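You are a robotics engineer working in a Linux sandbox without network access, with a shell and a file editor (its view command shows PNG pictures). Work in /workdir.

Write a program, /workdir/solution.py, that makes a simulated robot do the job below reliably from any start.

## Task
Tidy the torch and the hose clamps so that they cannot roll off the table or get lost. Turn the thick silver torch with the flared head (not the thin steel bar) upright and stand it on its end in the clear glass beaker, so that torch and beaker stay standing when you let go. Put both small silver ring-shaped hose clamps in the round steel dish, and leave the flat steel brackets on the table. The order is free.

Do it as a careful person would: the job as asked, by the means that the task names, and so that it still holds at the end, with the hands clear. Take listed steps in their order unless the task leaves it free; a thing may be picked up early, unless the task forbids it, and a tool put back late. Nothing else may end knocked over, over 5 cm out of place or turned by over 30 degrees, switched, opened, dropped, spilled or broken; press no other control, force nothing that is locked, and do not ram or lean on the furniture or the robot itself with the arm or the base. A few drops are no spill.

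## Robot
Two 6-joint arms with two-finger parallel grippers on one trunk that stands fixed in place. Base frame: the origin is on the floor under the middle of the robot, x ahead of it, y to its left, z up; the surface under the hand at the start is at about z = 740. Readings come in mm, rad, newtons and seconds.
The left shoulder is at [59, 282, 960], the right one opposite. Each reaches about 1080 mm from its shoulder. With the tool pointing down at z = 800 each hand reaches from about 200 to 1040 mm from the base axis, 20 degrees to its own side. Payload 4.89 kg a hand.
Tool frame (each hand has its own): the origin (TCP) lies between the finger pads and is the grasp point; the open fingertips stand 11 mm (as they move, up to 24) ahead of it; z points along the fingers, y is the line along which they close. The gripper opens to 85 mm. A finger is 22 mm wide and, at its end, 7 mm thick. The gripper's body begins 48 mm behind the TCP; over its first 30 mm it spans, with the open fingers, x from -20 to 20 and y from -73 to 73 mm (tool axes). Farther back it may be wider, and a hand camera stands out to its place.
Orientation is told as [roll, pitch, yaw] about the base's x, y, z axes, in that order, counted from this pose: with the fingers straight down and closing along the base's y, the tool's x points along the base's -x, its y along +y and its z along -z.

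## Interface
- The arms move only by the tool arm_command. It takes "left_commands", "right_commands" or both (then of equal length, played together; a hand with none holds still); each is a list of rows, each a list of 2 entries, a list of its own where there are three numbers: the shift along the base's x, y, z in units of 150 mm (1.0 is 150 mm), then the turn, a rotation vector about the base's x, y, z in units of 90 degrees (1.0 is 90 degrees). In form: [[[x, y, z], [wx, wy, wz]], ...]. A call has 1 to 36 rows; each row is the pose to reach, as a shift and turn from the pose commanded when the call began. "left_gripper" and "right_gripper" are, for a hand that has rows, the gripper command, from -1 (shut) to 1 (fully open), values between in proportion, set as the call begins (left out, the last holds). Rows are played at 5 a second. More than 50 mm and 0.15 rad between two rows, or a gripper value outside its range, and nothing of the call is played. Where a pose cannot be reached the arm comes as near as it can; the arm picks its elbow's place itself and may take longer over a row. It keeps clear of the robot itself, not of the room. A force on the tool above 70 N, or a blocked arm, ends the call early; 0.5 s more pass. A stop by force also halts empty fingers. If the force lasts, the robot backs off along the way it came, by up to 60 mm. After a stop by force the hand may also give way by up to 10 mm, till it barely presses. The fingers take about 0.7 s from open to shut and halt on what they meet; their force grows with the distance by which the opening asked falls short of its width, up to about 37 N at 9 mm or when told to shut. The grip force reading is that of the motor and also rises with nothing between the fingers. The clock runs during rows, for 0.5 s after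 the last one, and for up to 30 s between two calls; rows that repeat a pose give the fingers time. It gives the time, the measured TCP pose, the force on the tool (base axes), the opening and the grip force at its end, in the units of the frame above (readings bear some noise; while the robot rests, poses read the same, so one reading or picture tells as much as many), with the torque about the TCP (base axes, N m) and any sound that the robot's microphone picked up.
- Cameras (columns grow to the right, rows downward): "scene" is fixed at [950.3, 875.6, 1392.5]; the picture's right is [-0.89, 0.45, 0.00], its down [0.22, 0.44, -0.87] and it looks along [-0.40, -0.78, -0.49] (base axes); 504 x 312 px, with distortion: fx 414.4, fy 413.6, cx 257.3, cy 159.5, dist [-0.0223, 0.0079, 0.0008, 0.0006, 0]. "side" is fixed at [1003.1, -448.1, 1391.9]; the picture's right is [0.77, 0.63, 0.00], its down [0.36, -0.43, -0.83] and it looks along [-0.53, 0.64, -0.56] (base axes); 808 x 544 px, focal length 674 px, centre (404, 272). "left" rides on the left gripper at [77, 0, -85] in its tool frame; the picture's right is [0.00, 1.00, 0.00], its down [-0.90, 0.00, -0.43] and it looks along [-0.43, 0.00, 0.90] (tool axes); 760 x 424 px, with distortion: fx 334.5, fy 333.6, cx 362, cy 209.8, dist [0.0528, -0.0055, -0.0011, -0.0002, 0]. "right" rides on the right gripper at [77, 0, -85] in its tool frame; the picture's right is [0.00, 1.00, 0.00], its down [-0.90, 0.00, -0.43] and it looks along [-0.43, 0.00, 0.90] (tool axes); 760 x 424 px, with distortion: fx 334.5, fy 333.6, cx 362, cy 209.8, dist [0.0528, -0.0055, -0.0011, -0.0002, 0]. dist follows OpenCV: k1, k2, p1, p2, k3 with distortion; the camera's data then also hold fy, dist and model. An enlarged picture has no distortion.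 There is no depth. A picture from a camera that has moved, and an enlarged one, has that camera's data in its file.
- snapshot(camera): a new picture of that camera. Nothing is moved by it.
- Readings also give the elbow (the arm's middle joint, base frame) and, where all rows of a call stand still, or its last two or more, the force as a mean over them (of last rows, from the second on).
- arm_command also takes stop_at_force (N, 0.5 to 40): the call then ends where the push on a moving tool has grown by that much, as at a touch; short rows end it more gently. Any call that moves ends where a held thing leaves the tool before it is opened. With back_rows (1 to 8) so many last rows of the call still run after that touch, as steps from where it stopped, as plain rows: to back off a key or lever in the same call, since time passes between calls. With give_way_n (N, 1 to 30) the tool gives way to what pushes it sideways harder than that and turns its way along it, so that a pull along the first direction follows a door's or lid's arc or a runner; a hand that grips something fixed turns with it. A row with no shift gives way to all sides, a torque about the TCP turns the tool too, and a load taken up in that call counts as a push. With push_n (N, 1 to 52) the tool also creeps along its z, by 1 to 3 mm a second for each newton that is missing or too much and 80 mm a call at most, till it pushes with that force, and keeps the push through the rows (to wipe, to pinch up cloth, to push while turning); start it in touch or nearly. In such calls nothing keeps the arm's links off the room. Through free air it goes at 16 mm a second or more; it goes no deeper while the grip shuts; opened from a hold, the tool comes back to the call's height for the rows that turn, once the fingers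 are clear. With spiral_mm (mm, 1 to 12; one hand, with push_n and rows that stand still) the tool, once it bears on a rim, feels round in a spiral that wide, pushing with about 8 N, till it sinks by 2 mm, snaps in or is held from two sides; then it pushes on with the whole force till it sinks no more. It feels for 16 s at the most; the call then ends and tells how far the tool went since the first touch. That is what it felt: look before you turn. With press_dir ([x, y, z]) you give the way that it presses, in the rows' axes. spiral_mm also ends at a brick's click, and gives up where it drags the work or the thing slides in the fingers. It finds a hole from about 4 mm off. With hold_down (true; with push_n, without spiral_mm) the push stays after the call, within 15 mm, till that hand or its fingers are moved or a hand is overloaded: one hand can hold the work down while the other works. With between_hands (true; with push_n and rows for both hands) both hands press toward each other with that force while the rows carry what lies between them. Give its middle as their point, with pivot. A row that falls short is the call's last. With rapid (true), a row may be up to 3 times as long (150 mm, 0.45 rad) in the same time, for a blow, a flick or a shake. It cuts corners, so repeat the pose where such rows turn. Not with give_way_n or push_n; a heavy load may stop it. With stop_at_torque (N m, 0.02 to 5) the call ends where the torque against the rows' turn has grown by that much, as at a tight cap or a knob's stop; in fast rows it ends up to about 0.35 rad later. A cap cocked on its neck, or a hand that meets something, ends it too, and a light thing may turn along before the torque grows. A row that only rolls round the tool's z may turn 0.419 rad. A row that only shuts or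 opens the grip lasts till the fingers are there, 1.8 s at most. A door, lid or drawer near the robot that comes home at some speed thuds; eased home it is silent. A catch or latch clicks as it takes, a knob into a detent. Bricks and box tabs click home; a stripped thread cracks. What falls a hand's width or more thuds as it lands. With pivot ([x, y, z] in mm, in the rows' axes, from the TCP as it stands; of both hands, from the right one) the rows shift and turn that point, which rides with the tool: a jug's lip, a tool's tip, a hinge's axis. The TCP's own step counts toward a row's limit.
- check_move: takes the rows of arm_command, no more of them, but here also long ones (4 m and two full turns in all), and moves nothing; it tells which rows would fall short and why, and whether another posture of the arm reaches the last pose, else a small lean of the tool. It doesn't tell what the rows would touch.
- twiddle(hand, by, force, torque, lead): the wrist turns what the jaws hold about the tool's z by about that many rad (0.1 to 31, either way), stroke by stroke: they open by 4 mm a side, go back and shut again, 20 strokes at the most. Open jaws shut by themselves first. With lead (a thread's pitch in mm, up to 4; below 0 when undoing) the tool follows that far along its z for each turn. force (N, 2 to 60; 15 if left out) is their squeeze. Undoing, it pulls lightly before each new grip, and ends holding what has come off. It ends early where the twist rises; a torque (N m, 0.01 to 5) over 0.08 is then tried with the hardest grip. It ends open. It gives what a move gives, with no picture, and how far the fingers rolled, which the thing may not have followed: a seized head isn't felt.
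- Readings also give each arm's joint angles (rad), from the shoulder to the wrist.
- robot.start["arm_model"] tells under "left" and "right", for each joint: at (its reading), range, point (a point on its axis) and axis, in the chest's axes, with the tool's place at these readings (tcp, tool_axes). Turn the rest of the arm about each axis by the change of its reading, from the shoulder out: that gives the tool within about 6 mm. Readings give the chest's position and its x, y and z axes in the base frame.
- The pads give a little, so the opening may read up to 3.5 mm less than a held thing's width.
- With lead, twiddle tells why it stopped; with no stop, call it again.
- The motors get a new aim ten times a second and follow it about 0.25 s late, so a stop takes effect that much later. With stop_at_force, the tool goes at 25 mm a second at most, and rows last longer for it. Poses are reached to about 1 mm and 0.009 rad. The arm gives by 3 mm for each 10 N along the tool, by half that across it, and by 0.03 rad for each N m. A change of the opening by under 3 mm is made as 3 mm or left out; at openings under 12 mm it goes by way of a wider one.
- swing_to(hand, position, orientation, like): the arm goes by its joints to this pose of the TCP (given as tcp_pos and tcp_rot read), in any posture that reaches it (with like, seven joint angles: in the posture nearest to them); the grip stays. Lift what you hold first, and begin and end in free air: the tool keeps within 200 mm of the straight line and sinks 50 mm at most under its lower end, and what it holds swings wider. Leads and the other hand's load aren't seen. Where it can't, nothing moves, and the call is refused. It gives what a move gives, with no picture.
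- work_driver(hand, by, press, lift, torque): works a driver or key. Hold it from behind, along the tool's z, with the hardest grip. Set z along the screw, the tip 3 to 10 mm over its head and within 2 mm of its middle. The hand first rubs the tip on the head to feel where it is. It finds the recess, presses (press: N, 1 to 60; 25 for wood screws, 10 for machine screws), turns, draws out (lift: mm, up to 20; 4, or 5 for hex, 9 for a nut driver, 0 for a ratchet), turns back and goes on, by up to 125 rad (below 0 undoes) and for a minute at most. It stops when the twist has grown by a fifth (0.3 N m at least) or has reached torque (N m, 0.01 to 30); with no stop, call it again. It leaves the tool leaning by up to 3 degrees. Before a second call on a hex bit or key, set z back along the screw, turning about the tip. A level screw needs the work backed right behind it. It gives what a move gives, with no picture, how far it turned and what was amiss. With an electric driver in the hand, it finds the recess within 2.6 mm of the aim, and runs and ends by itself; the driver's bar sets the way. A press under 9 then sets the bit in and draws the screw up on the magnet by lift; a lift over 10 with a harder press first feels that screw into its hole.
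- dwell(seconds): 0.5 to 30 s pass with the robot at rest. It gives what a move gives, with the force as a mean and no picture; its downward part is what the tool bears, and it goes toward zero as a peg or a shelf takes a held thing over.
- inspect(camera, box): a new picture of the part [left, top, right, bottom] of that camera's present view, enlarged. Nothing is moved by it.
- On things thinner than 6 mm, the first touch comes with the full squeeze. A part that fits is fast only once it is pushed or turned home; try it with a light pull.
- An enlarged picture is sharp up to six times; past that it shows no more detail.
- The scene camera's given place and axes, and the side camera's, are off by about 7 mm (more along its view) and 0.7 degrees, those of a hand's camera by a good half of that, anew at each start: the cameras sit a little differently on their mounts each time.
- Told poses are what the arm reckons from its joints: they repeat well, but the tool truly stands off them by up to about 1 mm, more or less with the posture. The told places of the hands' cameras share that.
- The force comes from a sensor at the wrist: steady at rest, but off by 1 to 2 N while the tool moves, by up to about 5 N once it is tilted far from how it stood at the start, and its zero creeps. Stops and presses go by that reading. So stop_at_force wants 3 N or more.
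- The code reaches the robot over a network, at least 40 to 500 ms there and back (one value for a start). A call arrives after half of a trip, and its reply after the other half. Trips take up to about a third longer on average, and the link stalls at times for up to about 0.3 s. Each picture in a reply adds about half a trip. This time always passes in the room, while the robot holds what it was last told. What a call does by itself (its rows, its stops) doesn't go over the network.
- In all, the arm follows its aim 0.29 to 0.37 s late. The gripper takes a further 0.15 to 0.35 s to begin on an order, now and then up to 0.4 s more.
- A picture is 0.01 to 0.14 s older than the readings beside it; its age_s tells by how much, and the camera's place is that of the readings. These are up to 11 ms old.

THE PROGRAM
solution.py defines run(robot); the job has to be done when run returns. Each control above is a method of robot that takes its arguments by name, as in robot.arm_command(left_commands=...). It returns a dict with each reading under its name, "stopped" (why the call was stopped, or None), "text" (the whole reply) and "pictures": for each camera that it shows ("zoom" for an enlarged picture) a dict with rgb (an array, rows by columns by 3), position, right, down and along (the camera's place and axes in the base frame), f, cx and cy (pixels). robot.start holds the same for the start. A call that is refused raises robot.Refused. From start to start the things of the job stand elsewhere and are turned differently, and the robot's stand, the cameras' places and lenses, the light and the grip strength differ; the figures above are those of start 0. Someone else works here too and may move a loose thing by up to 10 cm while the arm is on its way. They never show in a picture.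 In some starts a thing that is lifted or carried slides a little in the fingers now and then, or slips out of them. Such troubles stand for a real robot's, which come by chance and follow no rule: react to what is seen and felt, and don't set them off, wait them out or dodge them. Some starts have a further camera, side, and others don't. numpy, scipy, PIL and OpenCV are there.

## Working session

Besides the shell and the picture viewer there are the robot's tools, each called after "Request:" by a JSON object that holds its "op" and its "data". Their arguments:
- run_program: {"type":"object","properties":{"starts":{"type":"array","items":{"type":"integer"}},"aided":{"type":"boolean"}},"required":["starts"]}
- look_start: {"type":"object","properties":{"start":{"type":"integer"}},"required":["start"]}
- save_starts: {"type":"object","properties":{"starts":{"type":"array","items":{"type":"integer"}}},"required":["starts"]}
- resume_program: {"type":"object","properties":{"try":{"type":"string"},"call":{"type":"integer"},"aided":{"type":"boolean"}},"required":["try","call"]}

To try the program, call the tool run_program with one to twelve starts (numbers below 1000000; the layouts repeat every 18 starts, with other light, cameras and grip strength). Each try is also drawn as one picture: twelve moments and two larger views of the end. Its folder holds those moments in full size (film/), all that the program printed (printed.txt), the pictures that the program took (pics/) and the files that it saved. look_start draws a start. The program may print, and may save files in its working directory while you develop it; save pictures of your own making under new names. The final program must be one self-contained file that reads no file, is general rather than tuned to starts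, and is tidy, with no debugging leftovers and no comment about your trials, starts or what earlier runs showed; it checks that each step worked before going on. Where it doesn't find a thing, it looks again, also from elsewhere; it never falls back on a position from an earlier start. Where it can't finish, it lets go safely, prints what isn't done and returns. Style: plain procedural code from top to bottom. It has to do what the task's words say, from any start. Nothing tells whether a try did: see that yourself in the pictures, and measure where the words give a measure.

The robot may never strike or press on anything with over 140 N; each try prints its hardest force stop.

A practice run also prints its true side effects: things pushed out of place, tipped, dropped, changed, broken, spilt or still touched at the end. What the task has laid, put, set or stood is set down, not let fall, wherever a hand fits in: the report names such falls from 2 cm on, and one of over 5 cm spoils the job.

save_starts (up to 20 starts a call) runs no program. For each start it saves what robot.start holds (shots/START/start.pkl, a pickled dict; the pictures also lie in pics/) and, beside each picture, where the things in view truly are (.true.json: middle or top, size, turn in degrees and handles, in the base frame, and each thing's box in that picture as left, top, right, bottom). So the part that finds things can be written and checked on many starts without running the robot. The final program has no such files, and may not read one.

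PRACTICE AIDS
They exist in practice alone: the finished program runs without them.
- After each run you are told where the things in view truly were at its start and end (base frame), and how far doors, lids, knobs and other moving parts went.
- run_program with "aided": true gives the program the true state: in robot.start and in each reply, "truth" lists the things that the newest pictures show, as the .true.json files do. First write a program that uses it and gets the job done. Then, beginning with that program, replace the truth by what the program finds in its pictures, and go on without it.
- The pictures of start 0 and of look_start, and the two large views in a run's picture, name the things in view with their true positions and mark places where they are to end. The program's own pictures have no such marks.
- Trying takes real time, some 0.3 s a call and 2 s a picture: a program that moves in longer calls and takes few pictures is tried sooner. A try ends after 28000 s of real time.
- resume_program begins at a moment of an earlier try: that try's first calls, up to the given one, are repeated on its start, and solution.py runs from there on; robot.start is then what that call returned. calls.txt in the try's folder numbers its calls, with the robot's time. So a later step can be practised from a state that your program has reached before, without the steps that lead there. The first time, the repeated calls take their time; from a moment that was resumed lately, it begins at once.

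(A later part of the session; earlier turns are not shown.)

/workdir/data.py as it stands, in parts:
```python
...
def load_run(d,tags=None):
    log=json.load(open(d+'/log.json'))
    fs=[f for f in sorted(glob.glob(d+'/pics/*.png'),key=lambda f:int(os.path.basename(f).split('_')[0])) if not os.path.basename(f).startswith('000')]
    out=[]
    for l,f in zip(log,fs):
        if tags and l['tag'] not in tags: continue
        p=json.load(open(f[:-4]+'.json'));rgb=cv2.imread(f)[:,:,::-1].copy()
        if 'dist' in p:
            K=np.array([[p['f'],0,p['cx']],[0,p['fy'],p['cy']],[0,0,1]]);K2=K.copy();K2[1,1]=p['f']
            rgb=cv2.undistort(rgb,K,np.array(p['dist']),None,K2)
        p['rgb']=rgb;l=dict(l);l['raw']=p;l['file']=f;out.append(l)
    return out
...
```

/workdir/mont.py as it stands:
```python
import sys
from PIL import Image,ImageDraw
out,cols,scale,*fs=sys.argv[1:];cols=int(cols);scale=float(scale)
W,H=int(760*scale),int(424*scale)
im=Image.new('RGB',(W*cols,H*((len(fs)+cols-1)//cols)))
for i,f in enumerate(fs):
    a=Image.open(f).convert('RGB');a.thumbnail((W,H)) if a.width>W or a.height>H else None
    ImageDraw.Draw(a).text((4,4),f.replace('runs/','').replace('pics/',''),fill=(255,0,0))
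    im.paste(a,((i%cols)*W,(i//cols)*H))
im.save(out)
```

```bash
cd /workdir; cat src/job.py
```

```text
# ---------------------------------------------------------------- the hose clamps

def clamps_in_dish(robot, expected):
    """The clamps in the dish, judged from three sides unless as many show as expected; None without a dish."""
    dish = find(robot, "dish")
    if dish is None:
        return None
    views = []
    for yaw in (0, 1.2, -1.2):
        hand = look_at(robot, dish, yaw, 250)
        seen = []
        for clamp in glance(robot, hand, "clamp in dish", dish, 90) if hand else ():
            if all(np.linalg.norm(clamp[:2] - other[:2]) > 14 for other in seen):
                seen.append(clamp)
        if len(seen) == expected:
            return seen
        views.append(seen)
    return sorted(views, key=len)[1]


def clamp_grips(hand, clamp, failures):
    """Poses that take the clamp by its band from outside, cheapest first; each failure favours another turn."""
    options = []
    turns = {0: 0, 0.25: 1, -0.25: 1, 0.48: 2, -0.48: 2, np.pi / 2: 9}
    if failures:
        turns[(0.48, -0.48, np.pi / 2)[failures - 1]] = -10
    pitches = np.radians([0, -8, 8, -15, 15, -22, 22, -30, 30, -38, 38])
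    for (turn, turn_cost), flip, pitch in itertools.product(turns.items(), (0, np.pi), pitches):
        yaw = wrap(clamp[3] + turn + flip)
        middle = clamp[:3] + (4 * heading(clamp[3]) if turn > 1 else 0)
        pads = axes([0, 0, 0, yaw, pitch])[:, 2] * (fingertip(41) + 4) + 9 * np.sin(pitch) * heading(yaw)
        grip = np.r_[middle[:2] - pads[:2], TABLE + 6.5 + finger_depth(41, pitch), yaw, pitch]
        margin = margin_of(hand, grip, raised(grip, 860))
        if margin > 0.04 and clearance(hand, grip, 66) > CLEAR:
            room = min(clearance(hand, grip, 66, among=clutter), 6)
            options.append((turn_cost + 14 * abs(pitch) - 0.8 * room - 6 * min(margin, 0.3) + 0.3 * abs(yaw), grip))
    return [grip for _, grip in sorted(options, key=lambda option: option[0])]


def reach_over_clamp(robot, clamp, failures):
    """Bring an open hand over the clamp; gives the hand and the grip under it, or None."""
    for hand in hands_for(clamp, places["dish"]):
        park(robot, OTHER[hand])
        for grip in clamp_grips(hand, clamp, failures)[:8]:
            way = route(hand, here(hand), raised(grip, grip[2] + 60), 85)
            DBG("clamp grip", hand, grip, way is not None, clearance(hand, grip, 66, among=clutter))
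            if way and robot_allows(robot, hand, way + [raised(way[-1], grip[2])]):
                return (hand, grip) if follow(robot, hand, way, 40, 0.125, 66) else None
    return None


def take_clamp(robot, clamp, failures):
    """Grip and lift the clamp; gives the hand, its pose at the grip and the clamp as it lay, or None."""
    for _ in range(2):
        reached = reach_over_clamp(robot, clamp, failures)
        if reached is None:
            return None
        hand, grip = reached
        before, clamp = clamp, confirm(robot, hand, "clamp", clamp, 0.52)
        if clamp is None:
            return None
        grip[:2] += clamp[:2] - before[:2]
        if abs(wrap(clamp[3] - before[3])) < 0.35:
            break
    arrived = straight(robot, hand, raised(grip, grip[2] + 45)) and straight(robot, hand, grip, 5, 5)
    if arrived and 35 < set_grip(robot, hand, 0) < 54:
        loads[hand] = [(0, 0, 20, 30)]
        if rise(robot, hand, 860) and holding(hand):
            return hand, grip, clamp
    put_back(robot, hand, grip, 66)
    return None


def spot_in_dish(hand, grip, clamp, dish, others):
    """The pose in which the held clamp lies on the dish's floor, beside the others, or None."""
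    offset = clamp[:2] + 4 * heading(clamp[3])[:2] - grip[:2]
    options = []
    for yaw, sign in itertools.product(np.radians(np.arange(-180, 180, 15)), (1, -1)):
        middle = dish[:2] + 28 * sign * heading(yaw)[:2]
        turned = Rotation.from_euler("z", yaw - grip[3]).apply([*offset, 0])
        pose = np.r_[middle - turned[:2], grip[2] + DISH_FLOOR - TABLE - 4, yaw, grip[4]]
        room = min([np.linalg.norm(middle - other[:2] - 4 * heading(other[3])[:2]) for other in others] + [55])
        margin = margin_of(hand, pose, raised(pose, 880))
        options.append((abs(wrap(yaw - here(hand)[3])) - room - 5 * min(margin, 0.3), pose))
    others_only = {name: obstacle for name, obstacle in obstacles.items() if name != "dish"}
    for _, pose in sorted(options, key=lambda option: option[0]):
        if margin_of(hand, pose) > 0 and clearance(hand, pose, 56, among=others_only) > CLEAR \
                and route(hand, here(hand), raised(pose, 880), 56, loads[hand]):
            return pose
    return None


def lower_into_dish(robot, hand, spot, dish):
    """From over the spot: come down, looking at the dish on the way, and let go once the clamp touches its floor."""
    for height, least in ((880, 0.45), (spot[2] + 42, 0.3)):
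        if not straight(robot, hand, raised(spot, height), 10, 6):
            return False
        seen = confirm(robot, hand, "dish", dish, least)
        if seen is None:
            return False
        spot, dish = shifted(spot, seen[:3] - dish[:3]), seen
    straight(robot, hand, raised(spot, here(hand)[2]))
    touched = feel_down(robot, hand, spot[2] + 2, 9) if holding(hand) else None
    DBG("touched", touched, spot[2])
    if touched is None or touched > spot[2] + 17 or not holding(hand):
        return False
    let_go(robot, hand, now[hand + "_opening"] + 11)
    rise(robot, hand, 880)
    return True


def lay_in_dish(robot, hand, grip, clamp, others):
    """Carry the held clamp to the dish, wherever that is by now, and set it down there; True if that was done."""
    before = dish = places["dish"]
    for _ in range(4):
        spot = spot_in_dish(hand, grip, clamp, dish, [other + dish - before for other in others])
        DBG("spot", spot)
        if spot is None:
            return False
        if go(robot, hand, raised(spot, 880)) and lower_into_dish(robot, hand, spot, dish):
            return True
        if not (holding(hand) and rise(robot, hand, 880)):
            return False
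        dish = find_again(robot, hand, "dish")
        if dish is None or not holding(hand):
            return False
    return False


def count_near(thing, others):
    return sum(np.linalg.norm(thing[:2] - other[:2]) < 5 for other in others)


def tidy_clamps(robot):
    """Bring clamps to the dish till two are seen in it; gives how many are there."""
    expected, inside, tried = 0, None, []
    for _ in range(12):
        inside = clamps_in_dish(robot, expected) if inside is None else inside
        DBG("IN DISH", inside)
        if inside is None or len(inside) >= 2:
            break
        clamp = find(robot, "clamp", [other for other in tried if count_near(other, tried) > 3])
        if clamp is None:
            break
        taken = take_clamp(robot, clamp, min(count_near(clamp, tried), 3))
        tried.append(clamp)
        if taken is None:
            continue
        hand, grip, clamp = taken
        done = lay_in_dish(robot, hand, grip, clamp, inside)
        if not done:
            if not holding(hand):
                places["clamp"] = np.r_[here(hand)[:2], clamp[2:]]
            put_back(robot, hand, grip, 66)
        expected, inside = len(inside) + done, None
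    return len((clamps_in_dish(robot, expected) if inside is None else inside) or ())


# ---------------------------------------------------------------- the torch

def torch_grip(torch, station, pitch):
    """The pose that holds the lying torch this far from its head's face, leaning towards its tail."""
    place = torch[:2] - (station - TORCH_LENGTH / 2) * heading(torch[3])[:2]
    return np.r_[place, TABLE + 2 + finger_depth(30, pitch), wrap(torch[3] + np.pi), pitch]


def hold_at(grip, station):
    """How a torch taken at this grip sits in the hand: lean, ahead, aside and drop (see in_hand)."""
    axis = TABLE + 19 - TORCH_SLOPE * (station - TORCH_LENGTH / 2)
    return np.array([grip[4] - np.pi / 2 - TORCH_SLOPE, grip[2] - axis, 0, station])


def torch_balls(hold):
    face, along = in_hand(np.zeros(3), np.eye(3), hold[None])
    return [(*(face[0] + station * along[0]), radius)
            for station, radius in ((14, 26), (40, 23), (65, 18), (90, 18), (152, 18))]


def slant_grips(hand, torch, room):
    """Grips in reach from which the hand can turn the torch upright, this far clear of the clutter."""
    grips = [torch_grip(torch, TORCH_HOLD, pitch) for pitch in np.radians([45, 41, 51])]
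    return [grip for grip in grips if margin_of(hand, grip, raised(grip, 900)) > 0.05
            and clearance(hand, path_through([raised(grip, 900), grip], 20), 52) > CLEAR + 2
            and clearance(hand, grip, 52, among=clutter) > room]


def over_beaker(hold, beaker, yaw, height):
    """The pose that has the held torch upright over the beaker, with its face at this height."""
    lean, ahead, aside, drop = hold
    place = beaker[:2] - (ahead - HOLD_BIAS) * heading(yaw)[:2] - aside * heading(yaw + np.pi / 2)[:2]
    return np.r_[place, height + drop, yaw, lean]


def way_to_beaker(hand, start, hold, beaker):
    """Ways from start to a pose that sees the beaker's rim and from which the torch can go in, best first."""
    options = []
    for yaw, side in itertools.product(np.radians(np.arange(0, 360, 15)), (1, -1)):
        top = over_beaker(hold, beaker, yaw, beaker[2] + 20)
        low = over_beaker(hold, beaker, yaw, BEAKER_FLOOR)
        look = shifted(top, -85 * heading(yaw) + 80 * side * heading(yaw + np.pi / 2))
        poses = [look, top, low, shifted(low, 45 * UP - 75 * heading(yaw))]
        margin = margin_of(hand, *path_through(poses))
        if margin < 0.05 or clearance(hand, path_through(poses[:2]), 30) < CLEAR:
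            continue
        way = route(hand, start, look, 30, torch_balls(hold))
        if way:
            behind = min(places["from edge"]((beaker[:2] + 150 * heading(yaw)[:2])[None])[0], 40) / 40
            length = sum(np.linalg.norm(b[:3] - a[:3]) for a, b in zip(way, way[1:]))
            cost = 0.15 * abs(way[-1][3] - start[3]) + length / 2000 - min(margin, 0.5) - 0.15 * behind
            options.append((cost, way, [np.r_[pose[:3], way[-1][3], pose[4]] for pose in poses[1:]]))
    return [option[1:] for option in sorted(options, key=lambda option: option[0])]


def torch_stays(robot, hand, torch):
    """Whether a look from where the hand is shows the torch lying as before."""
    seen = confirm(robot, hand, "torch", torch, 0.25)
    return seen is not None and np.linalg.norm(seen[:2] - torch[:2]) < 8 and abs(wrap(seen[3] - torch[3])) < 0.08


def grip_torch(robot, hand, torch, station, pitch):
    """Come down to the torch, looking again at each step, then grip and lift it; gives the grip or None."""
    grip = torch_grip(torch, station, pitch)
    above = raised(grip, grip[2] + (80 if pitch > 0.6 else 125))
    if not (go(robot, hand, above, 52) and torch_stays(robot, hand, torch)):
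        return None
    torch = places["torch"]
    grip = torch_grip(torch, station, pitch)
    arrived = all(straight(robot, hand, pose, 5, 5) and torch_stays(robot, hand, torch)
                  for pose in (raised(grip, grip[2] + 45), grip))
    if arrived and 25 < set_grip(robot, hand, 0) < 35:
        loads[hand] = torch_balls(hold_at(grip, station))
        if rise(robot, hand, 880) and holding(hand):
            return grip
    put_back(robot, hand, grip, 52)
    places["torch"] = torch
    return None


def bare_places(shot, torch):
    """Ways for the torch to lie nearby on bare wood, clear of the edge, the dish and the beaker; nearest first."""
    low, cell = torch[:2] - 260, 2.0
    view, inside = top_view(shot, TABLE, low, low + 520, cell)
    light, warm = against_wood(shot, view)
    bare = ndimage.median_filter((inside & (light > 0.45) & (warm > 0.45)).astype(np.uint8), 3)
    ends = cast(shot, project(shot, torch[:3] + np.outer([-75, 75], heading(torch[3]))), TABLE)
    cv2.line(bare, *((ends[:, 1::-1] - low[::-1]) / cell).astype(int).tolist(), 1, 34)
    free = cell * ndimage.distance_transform_edt(np.pad(bare, 1))[1:-1, 1:-1]
    steps = np.arange(-150, 151, 30)
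    moves = itertools.product(steps, steps, np.radians(np.arange(-180, 180, 15)))
    for x, y, turn in sorted(moves, key=lambda move: np.hypot(*move[:2]) + 50 * abs(move[2])):
        target = torch + [x, y, 0, turn]
        spine = target[:2] + np.outer(np.linspace(-84, 84, 8), heading(target[3])[:2])
        on_wood = free[tuple(((spine - low) / cell).astype(int).T)].min() >= 40
        apart = min(distance(spine).min() for distance, _ in obstacles.values()) >= 60
        if on_wood and apart and places["from edge"](spine).min() >= 50:
            yield target


def can_shift(hand, start, end):
    """Whether the hand can take the torch by its waist at one pose and lay it down at the other."""
    for pose in (start, end):
        if margin_of(hand, pose) < 0.05 or not is_free(hand, [raised(pose, 880), pose], 52):
            return False
    way = route(hand, raised(start, 880), raised(end, 880), 30, torch_balls(hold_at(start, TORCH_WAIST)))
    return way is not None and abs(way[-1][3] - start[3]) <= np.pi


def shift_torch(robot, torch, beaker):
    """Lay the torch down nearby, where a hand can take it slantwise; False if there is no such place."""
    viewer = look_at(robot, torch, 0, 400)
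    for target in bare_places(take_picture(robot, viewer), torch) if viewer else ():
        taker, slant = hands_for(target, beaker)[0], torch_grip(target, TORCH_HOLD, np.pi / 4)
        roomy = margin_of(taker, slant) > 0.2 and clearance(taker, slant, 52) > CLEAR + 20
        if not (roomy and slant_grips(taker, target, 10)):
            continue
        for hand, pitch in itertools.product(hands_for(torch, target), (0, 0.3, -0.25)):
            end = torch_grip(target, TORCH_WAIST, pitch)
            if not can_shift(hand, torch_grip(torch, TORCH_WAIST, pitch), end):
                continue
            DBG("shift", hand, pitch, target)
            park(robot, OTHER[hand])
            grip = grip_torch(robot, hand, torch, TORCH_WAIST, pitch)
            if grip is not None:
                arrived = go(robot, hand, raised(end, 880))
                places["torch"] = target if arrived else np.r_[here(hand)[:2], torch[2:]]
                put_back(robot, hand, end if arrived else grip, 52)
            return True
    return False


def measure_hold(robot, hand, hold):
    """How the torch sits in the hand now, as it may have slid; None if it cannot be made out."""
    tcp, frame = tool(hand)
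    face, along = in_hand(tcp, frame, hold[None])
    shot = take_picture(robot, hand, face[0] + 58 * along[0], 55)

    def outline(tries):
        return torch_outline(shot, *in_hand(tcp, frame, tries))

    fits = [best_fit(shot, outline, hold + [sag, 0, 0, 0], [0.06, 4, 2, 14], 0.003)
            for sag in np.arange(-0.2, 0.65, 0.1)]
    best, score = max(fits, key=lambda fit: fit[1] - 0.1 * abs(fit[0][0] - hold[0]))
    DBG("hold", best * [57.3, 1, 1, 1], score, [round(float(f[1]), 2) for f in fits])
    if score < 0.25:
        return None
    loads[hand] = torch_balls(best)
    return best


def lower_into_beaker(robot, hand, hold, beaker):
    """From the pose that sees the rim: put the torch in, and let go once it stands on the beaker's floor."""
    yaw = here(hand)[3]
    for _ in range(4):
        if not straight(robot, hand, over_beaker(hold, beaker, yaw, beaker[2] + 20), 15):
            return False
        before, hold = hold, measure_hold(robot, hand, hold)
        if hold is None:
            return False
        if (abs(hold - before) < [0.025, 2.5, 2.5, 5]).all():
            break
    hold = (hold + before) / 2
    straight(robot, hand, over_beaker(hold, beaker, yaw, beaker[2] + 14))
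    if not straight(robot, hand, over_beaker(hold, beaker, yaw, beaker[2] - 30), 3.5, 4):
        return False
    rim = confirm(robot, hand, "beaker", beaker, 0.36)
    if rim is None or np.linalg.norm(rim[:2] - beaker[:2]) > 7:
        return False
    touched = feel_down(robot, hand, BEAKER_FLOOR + hold[3], 16)
    DBG("touched", touched, BEAKER_FLOOR + hold[3])
    if touched is None or touched > BEAKER_FLOOR + hold[3] + 20 or not holding(hand):
        return False
    let_go(robot, hand, 50)
    straight(robot, hand, shifted(here(hand), 45 * UP - 75 * heading(yaw)), 12)
    return True


def carry_to_beaker(robot, hand, hold):
    """Turn the held torch upright, and stand it in the beaker; True if it was let go there."""
    beaker = places["beaker"]
    for attempt in range(5):
        seen = measure_hold(robot, hand, hold)
        hold = hold if seen is None else seen
        if hold[3] < TORCH_HOLD - 12 or (seen is None and attempt == 0):
            return False
        ways = way_to_beaker(hand, here(hand), hold, beaker)[:6]
        way = next((way for way, rest in ways if robot_allows(robot, hand, way + rest)), None)
        if way is None:
            return False
        if follow(robot, hand, way, 25, 0.1) and holding(hand):
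            seen = measure_hold(robot, hand, hold)
            hold = hold if seen is None else seen
            rim = confirm(robot, hand, "beaker", beaker, 0.55)
            if rim is None:
                beaker = find_again(robot, hand, "beaker")
            elif seen is not None and lower_into_beaker(robot, hand, hold, rim):
                return True
            elif holding(hand):
                rise(robot, hand, rim[2] + hold[3] + 25)
        if beaker is None or not holding(hand):
            return False
    return False


def torch_stands(robot):
    """Whether a slanting look shows the torch upright inside the standing beaker."""
    for _ in range(2):
        beaker = places["beaker"]
        obstacles["torch"] = round_obstacle(beaker, 32, BEAKER_FLOOR + TORCH_LENGTH + 3)
        hand = hands_near(beaker)[0]
        park(robot, OTHER[hand])
        turns = np.radians(sorted(np.arange(-180, 180, 30), key=abs))
        poses = [view_pose(hand, beaker, here(hand)[3] + turn, -0.65, 240) for turn in turns]
        views = 0
        for pose in poses:
            if views == 3 or not go(robot, hand, pose, 85):
                continue
            views += 1
            rim = confirm(robot, hand, "beaker", beaker, 0.4)
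            if rim is None:
                continue
            shot = take_picture(robot, hand, rim - [0, 0, 10, 0], 100)
            _, score = best_fit(shot, lambda tries: torch_outline(shot, *standing(tries)), rim[:2], [13, 13])
            DBG("stands", score)
            if score > 0.3:
                return True
        if find(robot, "beaker") is None or np.linalg.norm(places["beaker"][:2] - beaker[:2]) < 8:
            break
    return False


def tidy_torch(robot):
    """Stand the torch in the beaker; True once it is seen to stand there."""
    shifts = 0
    for _ in range(14):
        beaker = find(robot, "beaker")
        torch = None if beaker is None else find(robot, "torch")
        if torch is None:
            return False
        obstacles.pop("torch", None)
        options = ((hand, grip) for hand in hands_for(torch, beaker)
                   for grip in slant_grips(hand, torch, 0 if shifts < 3 else -12)
                   if way_to_beaker(hand, raised(grip, 880), hold_at(grip, TORCH_HOLD), beaker))
        for hand, grip in options:
            park(robot, OTHER[hand])
            way = route(hand, here(hand), raised(grip, grip[2] + 80), 85)
            DBG("torch grip", hand, grip, way is not None, clearance(hand, grip, 52, among=clutter))
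            if way and robot_allows(robot, hand, way + [raised(way[-1], grip[2])]):
                break
        else:
            if shift_torch(robot, torch, beaker):
                shifts += 1
            elif shifts < 3:
                shifts = 3
            else:
                return False
            continue
        grip = grip_torch(robot, hand, torch, TORCH_HOLD, grip[4])
        if grip is None:
            continue
        placed = carry_to_beaker(robot, hand, hold_at(grip, TORCH_HOLD))
        over_it = np.linalg.norm(here(hand)[:2] - places["beaker"][:2]) < 120
        if not placed:
            if not holding(hand):
                places["torch"] = np.r_[here(hand)[:2], torch[2:]]
            put_back(robot, hand, grip, 52)
        if (placed or over_it) and not holding(hand) and torch_stands(robot):
            return True
    return False


# ---------------------------------------------------------------- the job

def run(robot):
    now.update(robot.start)
    for memory in (obstacles, clutter, places, hints):
        memory.clear()
    for hand in SIDE:
        loads[hand] = []
        learn_camera(hand, robot.start["pictures"][hand])
    survey(robot)
    find(robot, "beaker")
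    clamps = tidy_clamps(robot)
    upright = tidy_torch(robot)
    for hand in SIDE:
        park(robot, hand)
    DBG("END", clamps, upright)
    if clamps < 2:
        print(f"Not done: only {clamps} of the 2 hose clamps could be seen in the dish.")
    if not upright:
        print("Not done: the torch could not be seen standing in the beaker.")
    if clamps >= 2 and upright:
        print("Done: both hose clamps lie in the dish and the torch stands in the beaker.")
```

```bash
cd /workdir; cat pic.py | head -40; ls runs/010_start94016/pics | grep png | tr '\n' ' '; cat > sheet.py <<'E'
import sys, glob, cv2, numpy as np, os
d, lo, hi, out = sys.argv[1], int(sys.argv[2]), int(sys.argv[3]), sys.argv[4]
fs = [f for f in sorted(glob.glob(d + '/pics/*.png')) if lo <= int(os.path.basename(f)[:3]) <= hi]
tiles = []
for f in fs:
    im = cv2.imread(f); h, w = im.shape[:2]; s = min(210 / w, 160 / h)
    im = cv2.resize(im, None, fx=s, fy=s, interpolation=cv2.INTER_AREA)
    t = np.zeros((160, 210, 3), np.uint8); t[:im.shape[0], :im.shape[1]] = im
    cv2.putText(t, os.path.basename(f)[:3], (2, 14), 0, 0.5, (0, 255, 255), 2); tiles.append(t)
while len(tiles) % 7: tiles.append(np.zeros((160, 210, 3), np.uint8))
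cv2.imwrite(out, np.vstack([np.hstack(tiles[i:i + 7]) for i in range(0, len(tiles), 7)]))
print(len(fs))
E
python sheet.py runs/010_start94016 108 300 sheet_a.png
```

```text
import sys,glob,os,subprocess
d=sys.argv[1];fs=sorted(glob.glob(f'runs/{d}/pics/*_zoom.png'),key=lambda f:int(os.path.basename(f).split('_')[0]))
subprocess.run(['python','mont.py','v/a.png',sys.argv[2],sys.argv[3]]+[fs[int(n)-1] if n.isdigit() else f'runs/{d}/{n}' for n in sys.argv[4:]])
000_left.png 000_right.png 000_scene.png 000_side.png 004_zoom.png 006_zoom.png 009_zoom.png 011_zoom.png 014_zoom.png 016_zoom.png 020_zoom.png 023_zoom.png 025_zoom.png 028_zoom.png 031_zoom.png 033_zoom.png 036_zoom.png 037_zoom.png 041_zoom.png 042_zoom.png 044_zoom.png 047_zoom.png 048_zoom.png 052_zoom.png 061_zoom.png 064_zoom.png 073_zoom.png 074_zoom.png 076_zoom.png 077_zoom.png 080_zoom.png 081_zoom.png 084_zoom.png 093_zoom.png 095_zoom.png 104_zoom.png 105_zoom.png 107_zoom.png 108_zoom.png 109_zoom.png 113_zoom.png 114_zoom.png 116_zoom.png 117_zoom.png 120_zoom.png 125_zoom.png 127_zoom.png 129_zoom.png 139_zoom.png 140_zoom.png 142_zoom.png 143_zoom.png 146_zoom.png 150_zoom.png 153_zoom.png 155_zoom.png 169_zoom.png 170_zoom.png 173_zoom.png 174_zoom.png 183_zoom.png 187_zoom.png 189_zoom.png 191_zoom.png 204_zoom.png 205_zoom.png 207_zoom.png 208_zoom.png 217_zoom.png 221_zoom.png 223_zoom.png 225_zoom.png 238_zoom.png 239_zoom.png 241_zoom.png 242_zoom.png 246_zoom.png 248_zoom.png 250_zoom.png 254_zoom.png 258_zoom.png 259_zoom.png 261_zoom.png 265_zoom.png 271_zoom.png 272_zoom.png 48
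```

View /workdir/sheet_a.png

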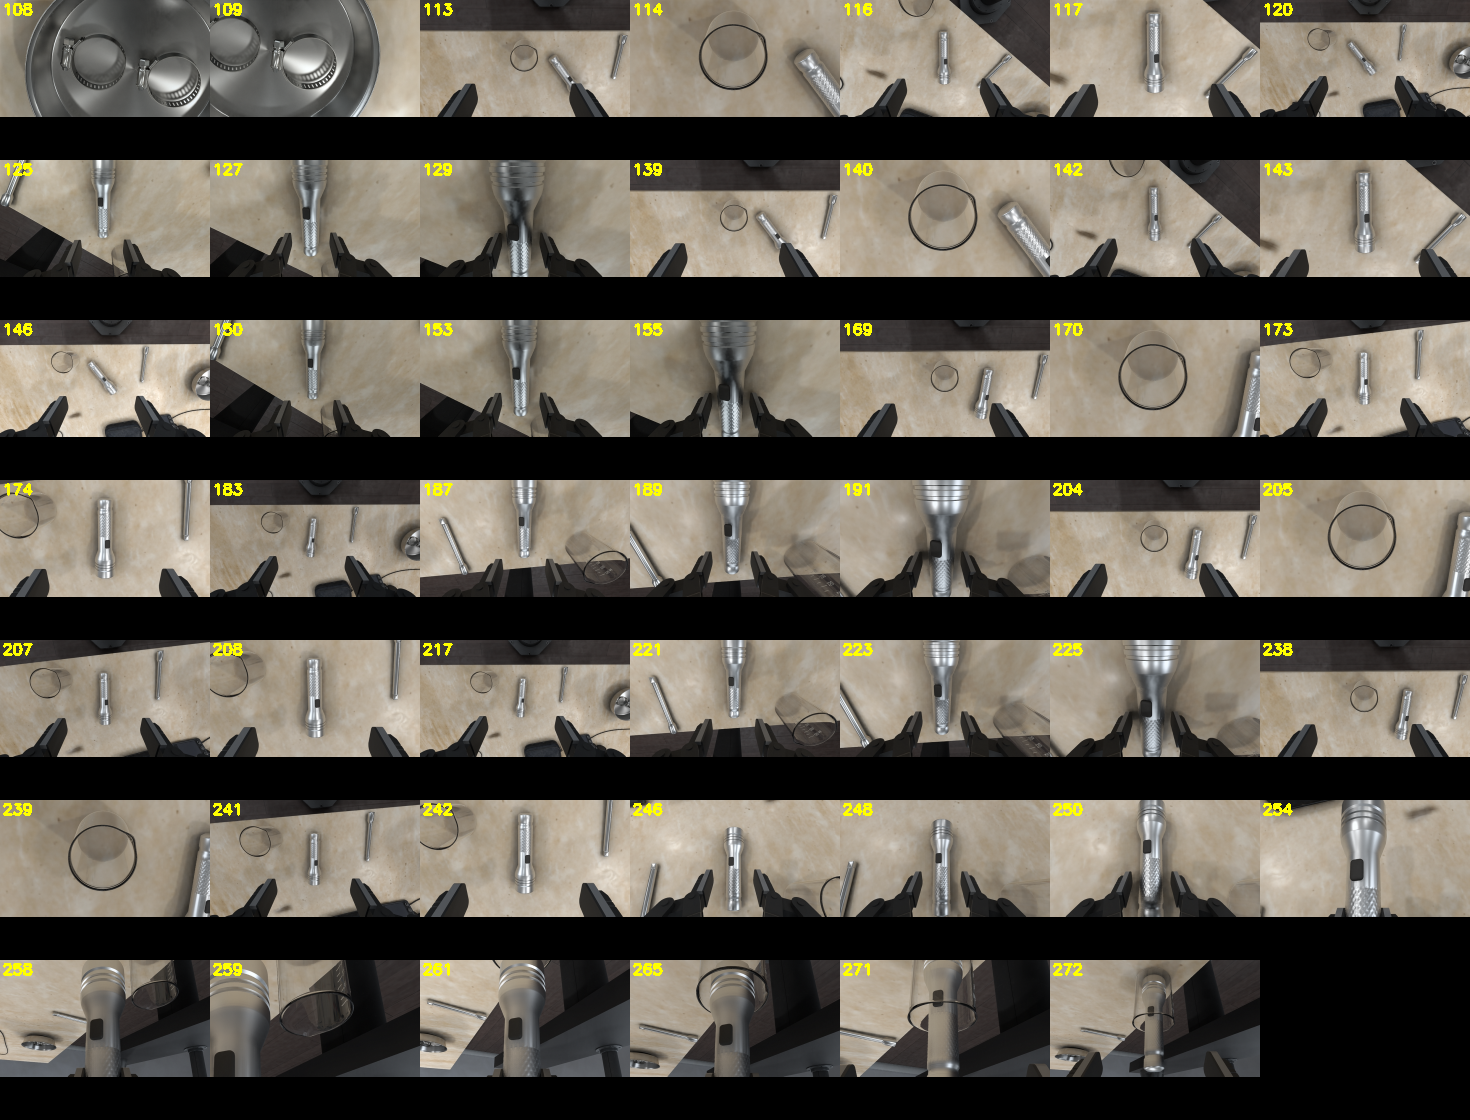

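```bash
cd /workdir; cat src/motion.py; cat src/dbg.py; cat build.py; cat ev.py; cat ed.py
```

```text
# ---------------------------------------------------------------- arm geometry

def axes(pose):
    """Tool axes, as columns, of one pose or of many."""
    pose = np.asarray(pose, float)
    angles = np.stack([0 * pose[..., 4], pose[..., 4], pose[..., 3]], -1)
    return Rotation.from_euler("xyz", angles).as_matrix() @ TOOL_DOWN


def heading(angle):
    return np.array([np.cos(angle), np.sin(angle), 0.0])


def wrap(angle):
    return (angle + np.pi) % (2 * np.pi) - np.pi


def here(hand):
    _, pitch, yaw = now[hand + "_tcp_rot"]
    return np.array([*now[hand + "_tcp_pos"], yaw, pitch])


def tool(hand):
    """The measured place and axes of a hand's tool."""
    turn = Rotation.from_euler("xyz", now[hand + "_tcp_rot"]).as_matrix()
    return np.array(now[hand + "_tcp_pos"]), turn @ TOOL_DOWN


def raised(pose, height):
    return np.array([pose[0], pose[1], height, pose[3], pose[4]])


def shifted(pose, shift):
    return pose + np.r_[shift, 0, 0]


def fingertip(opening):
    """How far the fingertips stand ahead of the TCP at this opening."""
    return 11 + 54 * (np.sqrt(1 - ((opening / 2 - 4.8) / 57) ** 2) - 0.75)


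def finger_depth(opening, pitch):
    """How far the lowest corner of the fingers lies under the TCP."""
    return fingertip(opening) * np.cos(pitch) + 11 * abs(np.sin(pitch))


def arm_shape(hand, poses):
    """Least margin to the arm's limits (rad) and points of its wrist and forearm, for each pose."""
    side = SIDE[hand]
    base = np.array([60, 420 * side, 960])
    frames = axes(poses)
    x, z = frames[:, :, 0], frames[:, :, 2]
    wrist = poses[:, :3] - 242 * z - base
    swing = np.arctan2(wrist[:, 1], wrist[:, 0])
    swing += side * np.arcsin(np.minimum(134 / np.hypot(wrist[:, 0], wrist[:, 1]), 1))
    out = np.c_[np.cos(swing), np.sin(swing), 0 * swing]
    across = np.cross(UP, out)
    link = np.cross(z, across)
    bend = np.linalg.norm(link, axis=1)
    link /= np.maximum(bend, 1e-6)[:, None]
    knuckle = wrist - 100 * link
    ahead, above = (knuckle * out).sum(1), knuckle[:, 2]
    span = np.hypot(ahead, above)
    elbow = np.arccos(np.clip((span ** 2 - 425 ** 2 - 392 ** 2) / (2 * 425 * 392), -1, 1))
    shoulder = np.arctan2(ahead, above) - np.arctan2(392 * np.sin(elbow), 425 + 392 * np.cos(elbow))
    roll = np.arctan2((np.cross(link, x) * z).sum(1), -(link * x).sum(1))
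    margin = np.min([elbow - 0.2, 2.7 - elbow, 3.0 - abs(roll), bend - 0.35, 1.8 - shoulder], axis=0)
    forearm_end = knuckle + 127 * side * across
    forearm_start = 425 * (np.sin(shoulder)[:, None] * out + np.cos(shoulder)[:, None] * UP)
    points = np.stack([wrist, knuckle, forearm_end, 0.7 * forearm_end + 0.3 * forearm_start], 1)
    return margin, points + base


def margin_of(hand, *poses):
    return arm_shape(hand, np.array(poses))[0].min()


def hand_balls(opening):
    """Balls (x, y, z, radius in the tool frame) that cover the hand; the first two are its pads."""
    half = opening / 2
    pairs = [(0, half + 4, 3, 13), (0, half + 10, -28, 17), (0, half + 16, -55, 20),
             (0, 36, -80, 24), (82, 18, -95, 27)]
    balls = [(x, sign * y, z, r) for x, y, z, r in pairs for sign in (1, -1)]
    return np.array(balls + [(0, 0, z, 46) for z in (-105, -135, -165, -200)], float)


def clearance(hand, poses, opening, load=(), among=obstacles):
    """Least distance of the arm, the hand and the balls of its load from these obstacles."""
    poses = np.atleast_2d(poses)
    balls = np.array([*hand_balls(opening), *load])
    centres = poses[:, None, :3] + np.einsum("nij,kj->nki", axes(poses), balls[:, :3])
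    centres = np.concatenate([centres, arm_shape(hand, poses)[1]], 1)
    radii = np.r_[balls[:, 3], 62, 62, 62, 50]
    gaps = centres[..., 2] - TABLE - radii
    gaps[:, :4] = gaps[:, len(balls) - len(load):len(balls)] = np.inf
    for distance, top in among.values():
        flat = np.maximum(distance(centres[..., :2]), 0)
        gaps = np.minimum(gaps, np.hypot(flat, np.maximum(centres[..., 2] - top, 0)) - radii)
    return gaps.min()


def round_obstacle(centre, radius, top):
    middle = np.array(centre[:2])
    return lambda xy: np.linalg.norm(xy - middle, axis=-1) - radius, top


def path_through(poses, step=35, turn=0.12):
    """Straight pieces through the poses, in steps that start and end gently; without the first pose."""
    pieces = []
    for a, b in zip(poses, poses[1:]):
        change = b - a
        count = int(max(np.linalg.norm(change[:3]) / step, np.hypot(*change[3:]) / turn)) + 1
        shares = np.arange(1, count + 1) / count
        if count > 1:
            shares = np.r_[0.4 / count, shares[:-1], 1 - 0.3 / count, 1]
        pieces.append(a + shares[:, None] * change)
    return np.concatenate(pieces)


def is_free(hand, poses, opening, load=()):
    """Whether the way through the poses is in reach and clear, or at least no worse than its start."""
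    path = path_through(poses, 20)
    if margin_of(hand, *path) < min(0, margin_of(hand, poses[0]) - 0.03):
        return False
    return clearance(hand, path, opening, load) > min(CLEAR, clearance(hand, poses[0], opening, load) - 2)


def route(hand, start, goal, opening, load=()):
    """Poses of a free way from start to goal, or None."""
    if margin_of(hand, goal) < 0 or clearance(hand, goal, opening, load) < CLEAR:
        return None
    short = wrap(goal[3] - start[3])
    top = max(start[2], goal[2])
    for turn in (short, short - np.copysign(2 * np.pi, short)):
        end = np.r_[goal[:3], start[3] + turn, goal[4]]
        middle = (start + end) / 2
        hub = np.r_[0.6 * middle[:2] + 0.4 * PARK[hand][:2], max(top, 1020), middle[3], 0]
        ways = [[start, end]] if min(start[2], goal[2]) > 930 else []
        ways += [[start, raised(start, height), raised(end, height), end] for height in (top, top + 90)]
        ways += [[start, raised(start, max(start[2], height)), hub, raised(end, max(end[2], height)), end]
                 for height in (930, 860)]
        for way in ways:
            corners = [a for a, b in zip(way[1:], way[2:]) if (a != b).any() and (a != start).any()]
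            way = [start, *corners, end]
            if is_free(hand, way, opening, load):
                return way
    return None


# ---------------------------------------------------------------- moving

def rows_for(hand, path):
    """The path as rows of a command, led in gently from where the tool really stands."""
    start, frame = tool(hand)
    turns = Rotation.from_matrix(axes(path) @ frame.T).as_rotvec()
    rows = np.stack([(path[:, :3] - start) / 150, turns / (np.pi / 2)], 1)
    count = int(np.linalg.norm(turns[0]) / 0.13) + 1
    return [(rows[0] * share / count).tolist() for share in range(1, count)] + rows.tolist()


def robot_allows(robot, hand, poses):
    """The robot's own verdict on a way, which also covers its body and its other arm."""
    path = path_through(poses, 120, 0.4)
    path = path[np.unique(np.linspace(0, len(path) - 1, 30).round().astype(int))]
    try:
        reply = robot.check_move(**{hand + "_commands": rows_for(hand, path)})
    except robot.Refused:
        DBG("check refused")
        return False
    DBG("check", reply["text"][:200])
    return "fall short" not in reply["text"]


def follow(robot, hand, poses, step=35, turn=0.12, opening=None, touch=None):
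    """Play the way through the poses; True if the hand got to its end."""
    path = path_through(poses, step, turn)
    for part in np.array_split(path, (len(path) + 23) // 24):
        order = {hand + "_commands": rows_for(hand, np.r_[part, part[-1:]])}
        if opening is not None:
            order[hand + "_gripper"] = opening / 42.5 - 1
        if touch:
            order["stop_at_force"] = touch
        try:
            now.update(robot.arm_command(**order))
        except robot.Refused:
            DBG("REFUSED", __import__("sys").exc_info()[1])
            return False
        DBG_move(hand, part[-1])
        miss = here(hand) - part[-1]
        if now["stopped"] or np.linalg.norm(miss[:3]) > 4 or abs(wrap(miss[3:])).max() > 0.03:
            return False
    return True


def straight(robot, hand, goal, step=20, touch=None):
    start = here(hand)
    end = np.r_[goal[:3], start[3] + wrap(goal[3] - start[3]), goal[4]]
    return follow(robot, hand, [start, end], step, 0.08, touch=touch)


def go(robot, hand, goal, opening=None):
    """Move to the goal by a free way, slowly if something is held; a held thing is never let go."""
    load = loads[hand]
    opening = None if load else opening
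    way = route(hand, here(hand), goal, max(opening or 0, now[hand + "_opening"]), load)
    DBG("go", hand, goal, "NO ROUTE" if way is None else len(way))
    if way is None:
        return False
    step, turn = (25, 0.1) if load else (40, 0.125)
    return follow(robot, hand, way, step, turn, opening)


def park(robot, hand):
    if np.linalg.norm(here(hand)[:3] - PARK[hand][:3]) > 10 and not go(robot, hand, PARK[hand], 85):
        straight(robot, hand, raised(here(hand), max(here(hand)[2], 980)))
        go(robot, hand, PARK[hand], 85)


def set_grip(robot, hand, opening):
    """Open or shut the fingers with the hand at rest, and give the opening reached."""
    still = [[[0, 0, 0], [0, 0, 0]]] * 7
    now.update(robot.arm_command(**{hand + "_commands": still, hand + "_gripper": opening / 42.5 - 1}))
    DBG_move(hand, here(hand))
    return now[hand + "_opening"]


def holding(hand):
    """Whether the fingers still have their load."""
    if now[hand + "_opening"] < 22 or "left the tool" in (now["stopped"] or ""):
        loads[hand] = []
    return bool(loads[hand])


def let_go(robot, hand, opening):
    set_grip(robot, hand, opening)
    loads[hand] = []


def rise(robot, hand, height):
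    return straight(robot, hand, raised(here(hand), max(height, here(hand)[2])), 15)


def feel_down(robot, hand, expected, leeway):
    """Lower the hand till it touches, slowly round the expected height; gives the height or None."""
    pose = here(hand)
    if pose[2] > expected + 25 and not straight(robot, hand, raised(pose, expected + 15), 5, 5):
        return here(hand)[2]
    return None if straight(robot, hand, raised(pose, expected - leeway), 2.5, 4) else here(hand)[2]


def put_back(robot, hand, grip, opening):
    """Set the load, if there is one, down again at the grip's pose; then open the hand and draw it up."""
    for _ in range(2):
        if not holding(hand) or go(robot, hand, raised(grip, grip[2] + 70)):
            break
        rise(robot, hand, 1020 if holding(hand) else 0)
    for _ in range(3):
        if not holding(hand) or (feel_down(robot, hand, grip[2], 10) or 0) < grip[2] + 15:
            break
    let_go(robot, hand, opening)
    rise(robot, hand, 900)

import json as _json, time as _time
_F = open('dbg.txt', 'w')
_N = [0]
def _r(x):
    if isinstance(x, (np.ndarray, np.floating, float)): return np.round(x, 2).tolist()
    if isinstance(x, (list, tuple)): return [_r(y) for y in x]
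    return x
def DBG(*a):
    print(now.get('t'), *[_r(x) for x in a], file=_F, flush=True)
def DBG_move(h, goal):
    r = now
    ex = [l[:150] for l in r['text'].split('\n') if not l.startswith(('t:', 'left_', 'right_', 'chest', 'left joints', 'right joints', 'stopped'))]
    DBG('  mv', h, goal, r[h + '_tcp_pos'], 'F', r[h + '_wrist_force'], 'o', r[h + '_opening'], (r['stopped'] or '')[:90], ex or '')
def DBG_pic(h, reply, target):
    _N[0] += 1
    tr = [(t['name'][-6:], t['centre'], t['yaw'], t['tilt']) for t in reply.get('truth', []) if t['name'] in ('torch', 'hose clamp', 'parts dish', 'measuring beaker')]
    DBG('  pic', _N[0], h, None if target is None else np.round(target), tr or '')
import sys,re
final=len(sys.argv)>1
parts=['head']+([] if final else ['dbg'])+['motion','camera','circles','fit','search','job']
s='\n\n\n'.join(open(f'src/{n}.py').read().strip('\n') for n in parts)+'\n'
if final: s=''.join(l for l in s.splitlines(True) if not l.strip().startswith('DBG'))
compile(s,'solution.py','exec');open('solution.py','w').write(s);print(len(s.splitlines()),'lines')
import sys,re,glob,numpy as np
for d in sorted(sum([glob.glob('runs/'+a) for a in sys.argv[1:]],[])):
    L=open(d+'/dbg.txt').read().splitlines();out=[];prev=0
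    cnt=lambda k:sum(bool(re.match(r'\S+ '+k,l)) for l in L)
    for i,l in enumerate(L):
        w=l.split()
        if 'left the tool' in l: out.append('SLIP@%s %s'%(w[0],re.findall(r'\[[^\]]*\]',l)[1]))
        elif 'stopped in' in l and not (i+1<len(L) and 'touched' in L[i+1]): out.append('STOP@%s z%s'%(w[0],re.findall(r'\[[^\]]*\]',l)[1].split()[-1][:-1]))
        elif 'NO ROUTE' in l: out.append('noroute@'+w[0])
        elif 'REFUSED' in l or 'check refused' in l: out.append('REFUSED@'+w[0])
        elif w[1]=='check' and 'fall short' in l: out.append('short@'+w[0])
        elif w[1]=='shift': out.append('shift@'+w[0])
        elif w[1]=='mv' and l.rstrip().endswith("']"): out.append('TXT@%s %s'%(w[0],l[l.rindex("['"):][:70]))
    H=[re.findall(r'-?[\d.]+',l)[1:6] for l in L if ' hold [' in l]
    print(d[5:],L[-1],'grips',cnt('clamp grip'),cnt('torch grip'),'glances',cnt('glance'),'|',' '.join(out[:14]))
    print('     hold',' '.join('%.0f/%.0f/%.0f:%s'%(float(h[0]),float(h[1]),float(h[3]),h[4]) for h in H),'stands',[l.split()[2] for l in L if ' stands ' in l],
      'touch',[round(float(l.split()[2])-float(l.split()[3])) if 'None' not in l else None for l in L if ' touched ' in l])
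def sub(name,*pairs):
    p=f'/workdir/src/{name}.py';s=open(p).read()
    for a,b in zip(pairs[::2],pairs[1::2]):
        assert s.count(a)==1,(name,s.count(a),a)
        s=s.replace(a,b)
    open(p,'w').write(s)
def between(name,a,b,new):
    p=f'/workdir/src/{name}.py';s=open(p).read()
    i=s.index(a);j=s.index(b,i) if b else len(s)
    open(p,'w').write(s[:i]+new+s[j:])
```

```bash
cd /workdir; cat src/head.py; cat src/search.py
```

```text
"""Put both hose clamps in the steel dish and stand the torch on its head in the glass beaker.

Lengths are in mm and angles in rad, in the base frame. A pose is [x, y, z, yaw, pitch], so the
fingers always close along a level line. A thing is [x, y, z, direction].
"""
import itertools

import cv2
import numpy as np
from scipy import ndimage, optimize, signal
from scipy.spatial.transform import Rotation

UP = np.array([0.0, 0.0, 1.0])
TOOL_DOWN = np.diag([-1.0, 1.0, -1.0])
SIDE = {"left": 1, "right": -1}
OTHER = {"left": "right", "right": "left"}
PARK = {hand: np.array([430.0, 470 * side, 1090, 0, 0]) for hand, side in SIDE.items()}
TABLE = 740.0
AREA = np.array([[230.0, -900.0], [1080.0, 900.0]])     # corners of the area that is searched
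CLEAR = 7.0                                             # least gap kept to an obstacle

# Radius and height of each kind of rim, and the cell size with which it is searched for.
RIMS = {"clamp": (19.5, TABLE + 14, 0.7), "clamp in dish": (19.5, TABLE + 26, 0.6),
        "dish": (74.0, TABLE + 42, 1.6), "beaker": (34.3, TABLE + 95, 1.2)}
DISH_FLOOR = TABLE + 14
BEAKER_FLOOR = TABLE + 2

# Along the torch from its head's face: its radii, its crosswise edges and the places to hold it.
TORCH_LENGTH = 167.0
TORCH_SHAPE = np.array([[0, 42.6, 58.6, 167], [21.7, 21.7, 14.9, 14.9]])
TORCH_LINES = np.array([2.8, 17.8, 20.8, 25.0, 26.6, 30.9, 32.5, 43.0, 66.8, 84.5])
TORCH_HOLD = 125.5
TORCH_WAIST = 106.0
TORCH_SLOPE = 0.055                 # of its axis as it lies
HOLD_BIAS = 2.5                     # how much too far ahead the hand's camera places a held torch

now = {}                            # the latest readings
cameras = {}                        # each hand's camera, in its tool's axes
loads = {"left": [], "right": []}   # balls that cover what each hand holds
obstacles = {}                      # what the hands must not touch: (distance in plan, top)
clutter = {}                        # low things that they keep away from where they can
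places = {}                         # where each kind of thing was seen last
hints = {}                          # where each kind of thing might be, best first

# ---------------------------------------------------------------- looking for things

def map_table(shots):
    """Note the table's outline and the dark things on it: where no picture shows anything bright."""
    cell, lit, wood = 4.0, False, False
    for shot in shots:
        view, inside = top_view(shot, TABLE + 30, *AREA, cell)
        light, warm = against_wood(shot, view)
        lit = lit | (inside & (light > np.where(warm > 0.45, 0.42, 0.8)))
        view, inside = top_view(shot, TABLE, *AREA, cell)
        light, warm = against_wood(shot, view)
        wood = wood | ndimage.binary_opening(inside & (light > 0.6) & (warm > 0.6), np.ones((5, 5)))
    top = np.zeros(wood.shape, np.uint8)
    cv2.fillConvexPoly(top, cv2.convexHull(cv2.findNonZero(wood.astype(np.uint8))), 1)
    dark = ndimage.binary_opening(~lit & ndimage.binary_erosion(top, iterations=6), np.ones((4, 4)))
    DBG_map = cv2.imwrite("map.png", (top * 100 + dark * 155).astype(np.uint8))

    def distance_to(cells):
        away = cell * ndimage.distance_transform_edt(~cells)
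        return lambda xy: ndimage.map_coordinates(away, np.moveaxis(xy - AREA[0], -1, 0) / cell,
                                                  order=1, mode="nearest")

    clutter["dark things"] = (distance_to(dark), TABLE + 58)
    places["from edge"] = distance_to(top == 0)


def survey(robot):
    """Look the table over with both hands: set the cameras right, map it and collect hints."""
    shots = []
    for hand, side in SIDE.items():
        park(robot, OTHER[hand])
        middle, near = np.array([540, 330 * side, TABLE]), []
        for yaw, pitch, distance in ((0, 0.25, 500), (1.4, 0, 380), (0, -0.15, 330), (-1.4, 0, 380)):
            go(robot, hand, view_pose(hand, middle, yaw * side, pitch, distance), 85)
            near.append(take_picture(robot, hand))
        cameras[hand]["fix"] = mount_error(near, middle)
        shots += [mounted(shot, cameras[hand]["fix"]) for shot in near]
        for y, yaw in ((430, 0.3), (170, -0.3)):
            go(robot, hand, view_pose(hand, [900, y * side, TABLE], yaw * side, -0.1, 380))
            shots.append(take_picture(robot, hand))
    map_table(shots)
    for kind in ("clamp", "dish", "beaker", "torch"):
        guesses = [guess for shot in shots for guess in guesses_in(shot, kind)]
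        votes = [sum(score ** 4 for score, other in guesses if np.linalg.norm(other[:2] - guess[:2]) < 12)
                 for _, guess in guesses]
        hints[kind] = []
        for _, guess in (guesses[n] for n in np.argsort(votes)[::-1]):
            if all(np.linalg.norm(guess[:2] - hint[:2]) > 50 for hint in hints[kind]):
                hints[kind].append(guess)
        hints[kind] = hints[kind][:5]
        DBG("hints", kind, hints[kind], sorted(votes)[::-1][:8])


def confirm(robot, hand, kind, guess, least=None):
    """Measure a thing from where the hand is; None if it is not at the guess.

    Where the hand hides part of a thing that is already known, a lower score is given as least.
    """
    half, measure, needed = MEASURES[kind]
    thing, score = measure(take_picture(robot, hand, guess, half), guess)
    if score < (least or needed):
        return None
    places[kind] = thing
    if kind in ("dish", "beaker"):
        radius, height, _ = RIMS[kind]
        obstacles[kind] = round_obstacle(thing, radius + 4, height + 1)
    return thing


def glance(robot, hand, kind, spot, half=150):
    """The things of this kind that show round a spot from where the hand is, one by one."""
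    guesses = guesses_in(take_picture(robot, hand, spot, half), kind)
    DBG("glance", kind, guesses)
    guesses = [guess for _, guess in guesses if np.linalg.norm(guess[:2] - spot[:2]) < 2 * half]
    if kind.startswith("clamp") and "dish" in places:
        guesses = [guess for guess in guesses
                   if (np.linalg.norm(guess[:2] - places["dish"][:2]) < 60) == (kind == "clamp in dish")]
    for guess in guesses[:5 if kind.startswith("clamp") else 2]:
        thing = confirm(robot, hand, kind, guess)
        if thing is not None:
            yield thing


def hands_near(spot):
    """Both hands, the one that gets to the spot more easily first."""
    return sorted(SIDE, key=lambda hand: np.linalg.norm(here(hand)[:2] - spot[:2]) - SIDE[hand] * spot[1])


def look_at(robot, spot, yaw, distance):
    """Bring a camera over the spot; gives the hand that carries it, or None."""
    busy = [hand for hand in SIDE if loads[hand]]
    for hand in busy or hands_near(spot):
        for pitch, turn in itertools.product((0.15, -0.1, -0.35), (0, -0.6, 0.6)):
            pose = view_pose(hand, spot, yaw + turn, pitch, distance)
            pose[2] = max(pose[2], 985 if busy else 0)
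            if margin_of(hand, pose) > 0.05:
                park(robot, OTHER[hand])
                if go(robot, hand, pose, 85):
                    return hand
                if busy and not holding(hand):
                    return None
    return None


def find(robot, kind, ignore=()):
    """Search where the thing was seen last, then at the hints, then all over; gives it or None."""
    views = []
    if kind in places:
        views += [(places[kind], 330), (places[kind] + [40, 50, 0, 1.1], 260), (places[kind] - [40, 50, 0, 1.1], 260)]
    views += [(hint, 330) for hint in hints[kind]]
    views += [(hint + [0, 0, 0, turn], 240) for hint in hints[kind][:2] for turn in (1.1, -1.1)]
    views += [((x, y, 0, 0.3 * np.sign(y)), 330) for y in (170, 570, -170, -570) for x in (420, 640, 860)]
    was_busy = any(loads.values())
    for (x, y, _, direction), distance in views:
        spot = np.array([x, y, height_of(kind)])
        hand = look_at(robot, spot, wrap(2 * direction) / 2, distance)
        if was_busy and not any(holding(hand) for hand in SIDE):
            return None
        for thing in glance(robot, hand, kind, spot, 190 if kind in ("dish", "torch") else 150) if hand else ():
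            if all(np.linalg.norm(thing[:2] - other[:2]) > 10 for other in ignore):
                return thing
    return None


def find_again(robot, hand, kind):
    """Look for a thing that may have been moved: first from where this hand is, then from elsewhere."""
    thing = next(glance(robot, hand, kind, places[kind], 190), None)
    return find(robot, kind) if thing is None else thing


def hands_for(*things):
    """Both hands, the one on the side of these things first."""
    return sorted(SIDE, key=lambda hand: -SIDE[hand] * sum(thing[1] for thing in things))
```

```bash
cd /workdir; sed -i 's/DBG("check", reply\["text"\]\[:200\])/DBG("check", reply["text"][:600].replace("\\n", " | "), now[hand + "_joint angles"] if hand + "_joint angles" in now else "")/' src/motion.py; grep -n 'DBG("check"' src/motion.py; python build.py
```

```text
170:    DBG("check", reply["text"][:600].replace("\n", " | "), now[hand + "_joint angles"] if hand + "_joint angles" in now else "")
1274 lines
```

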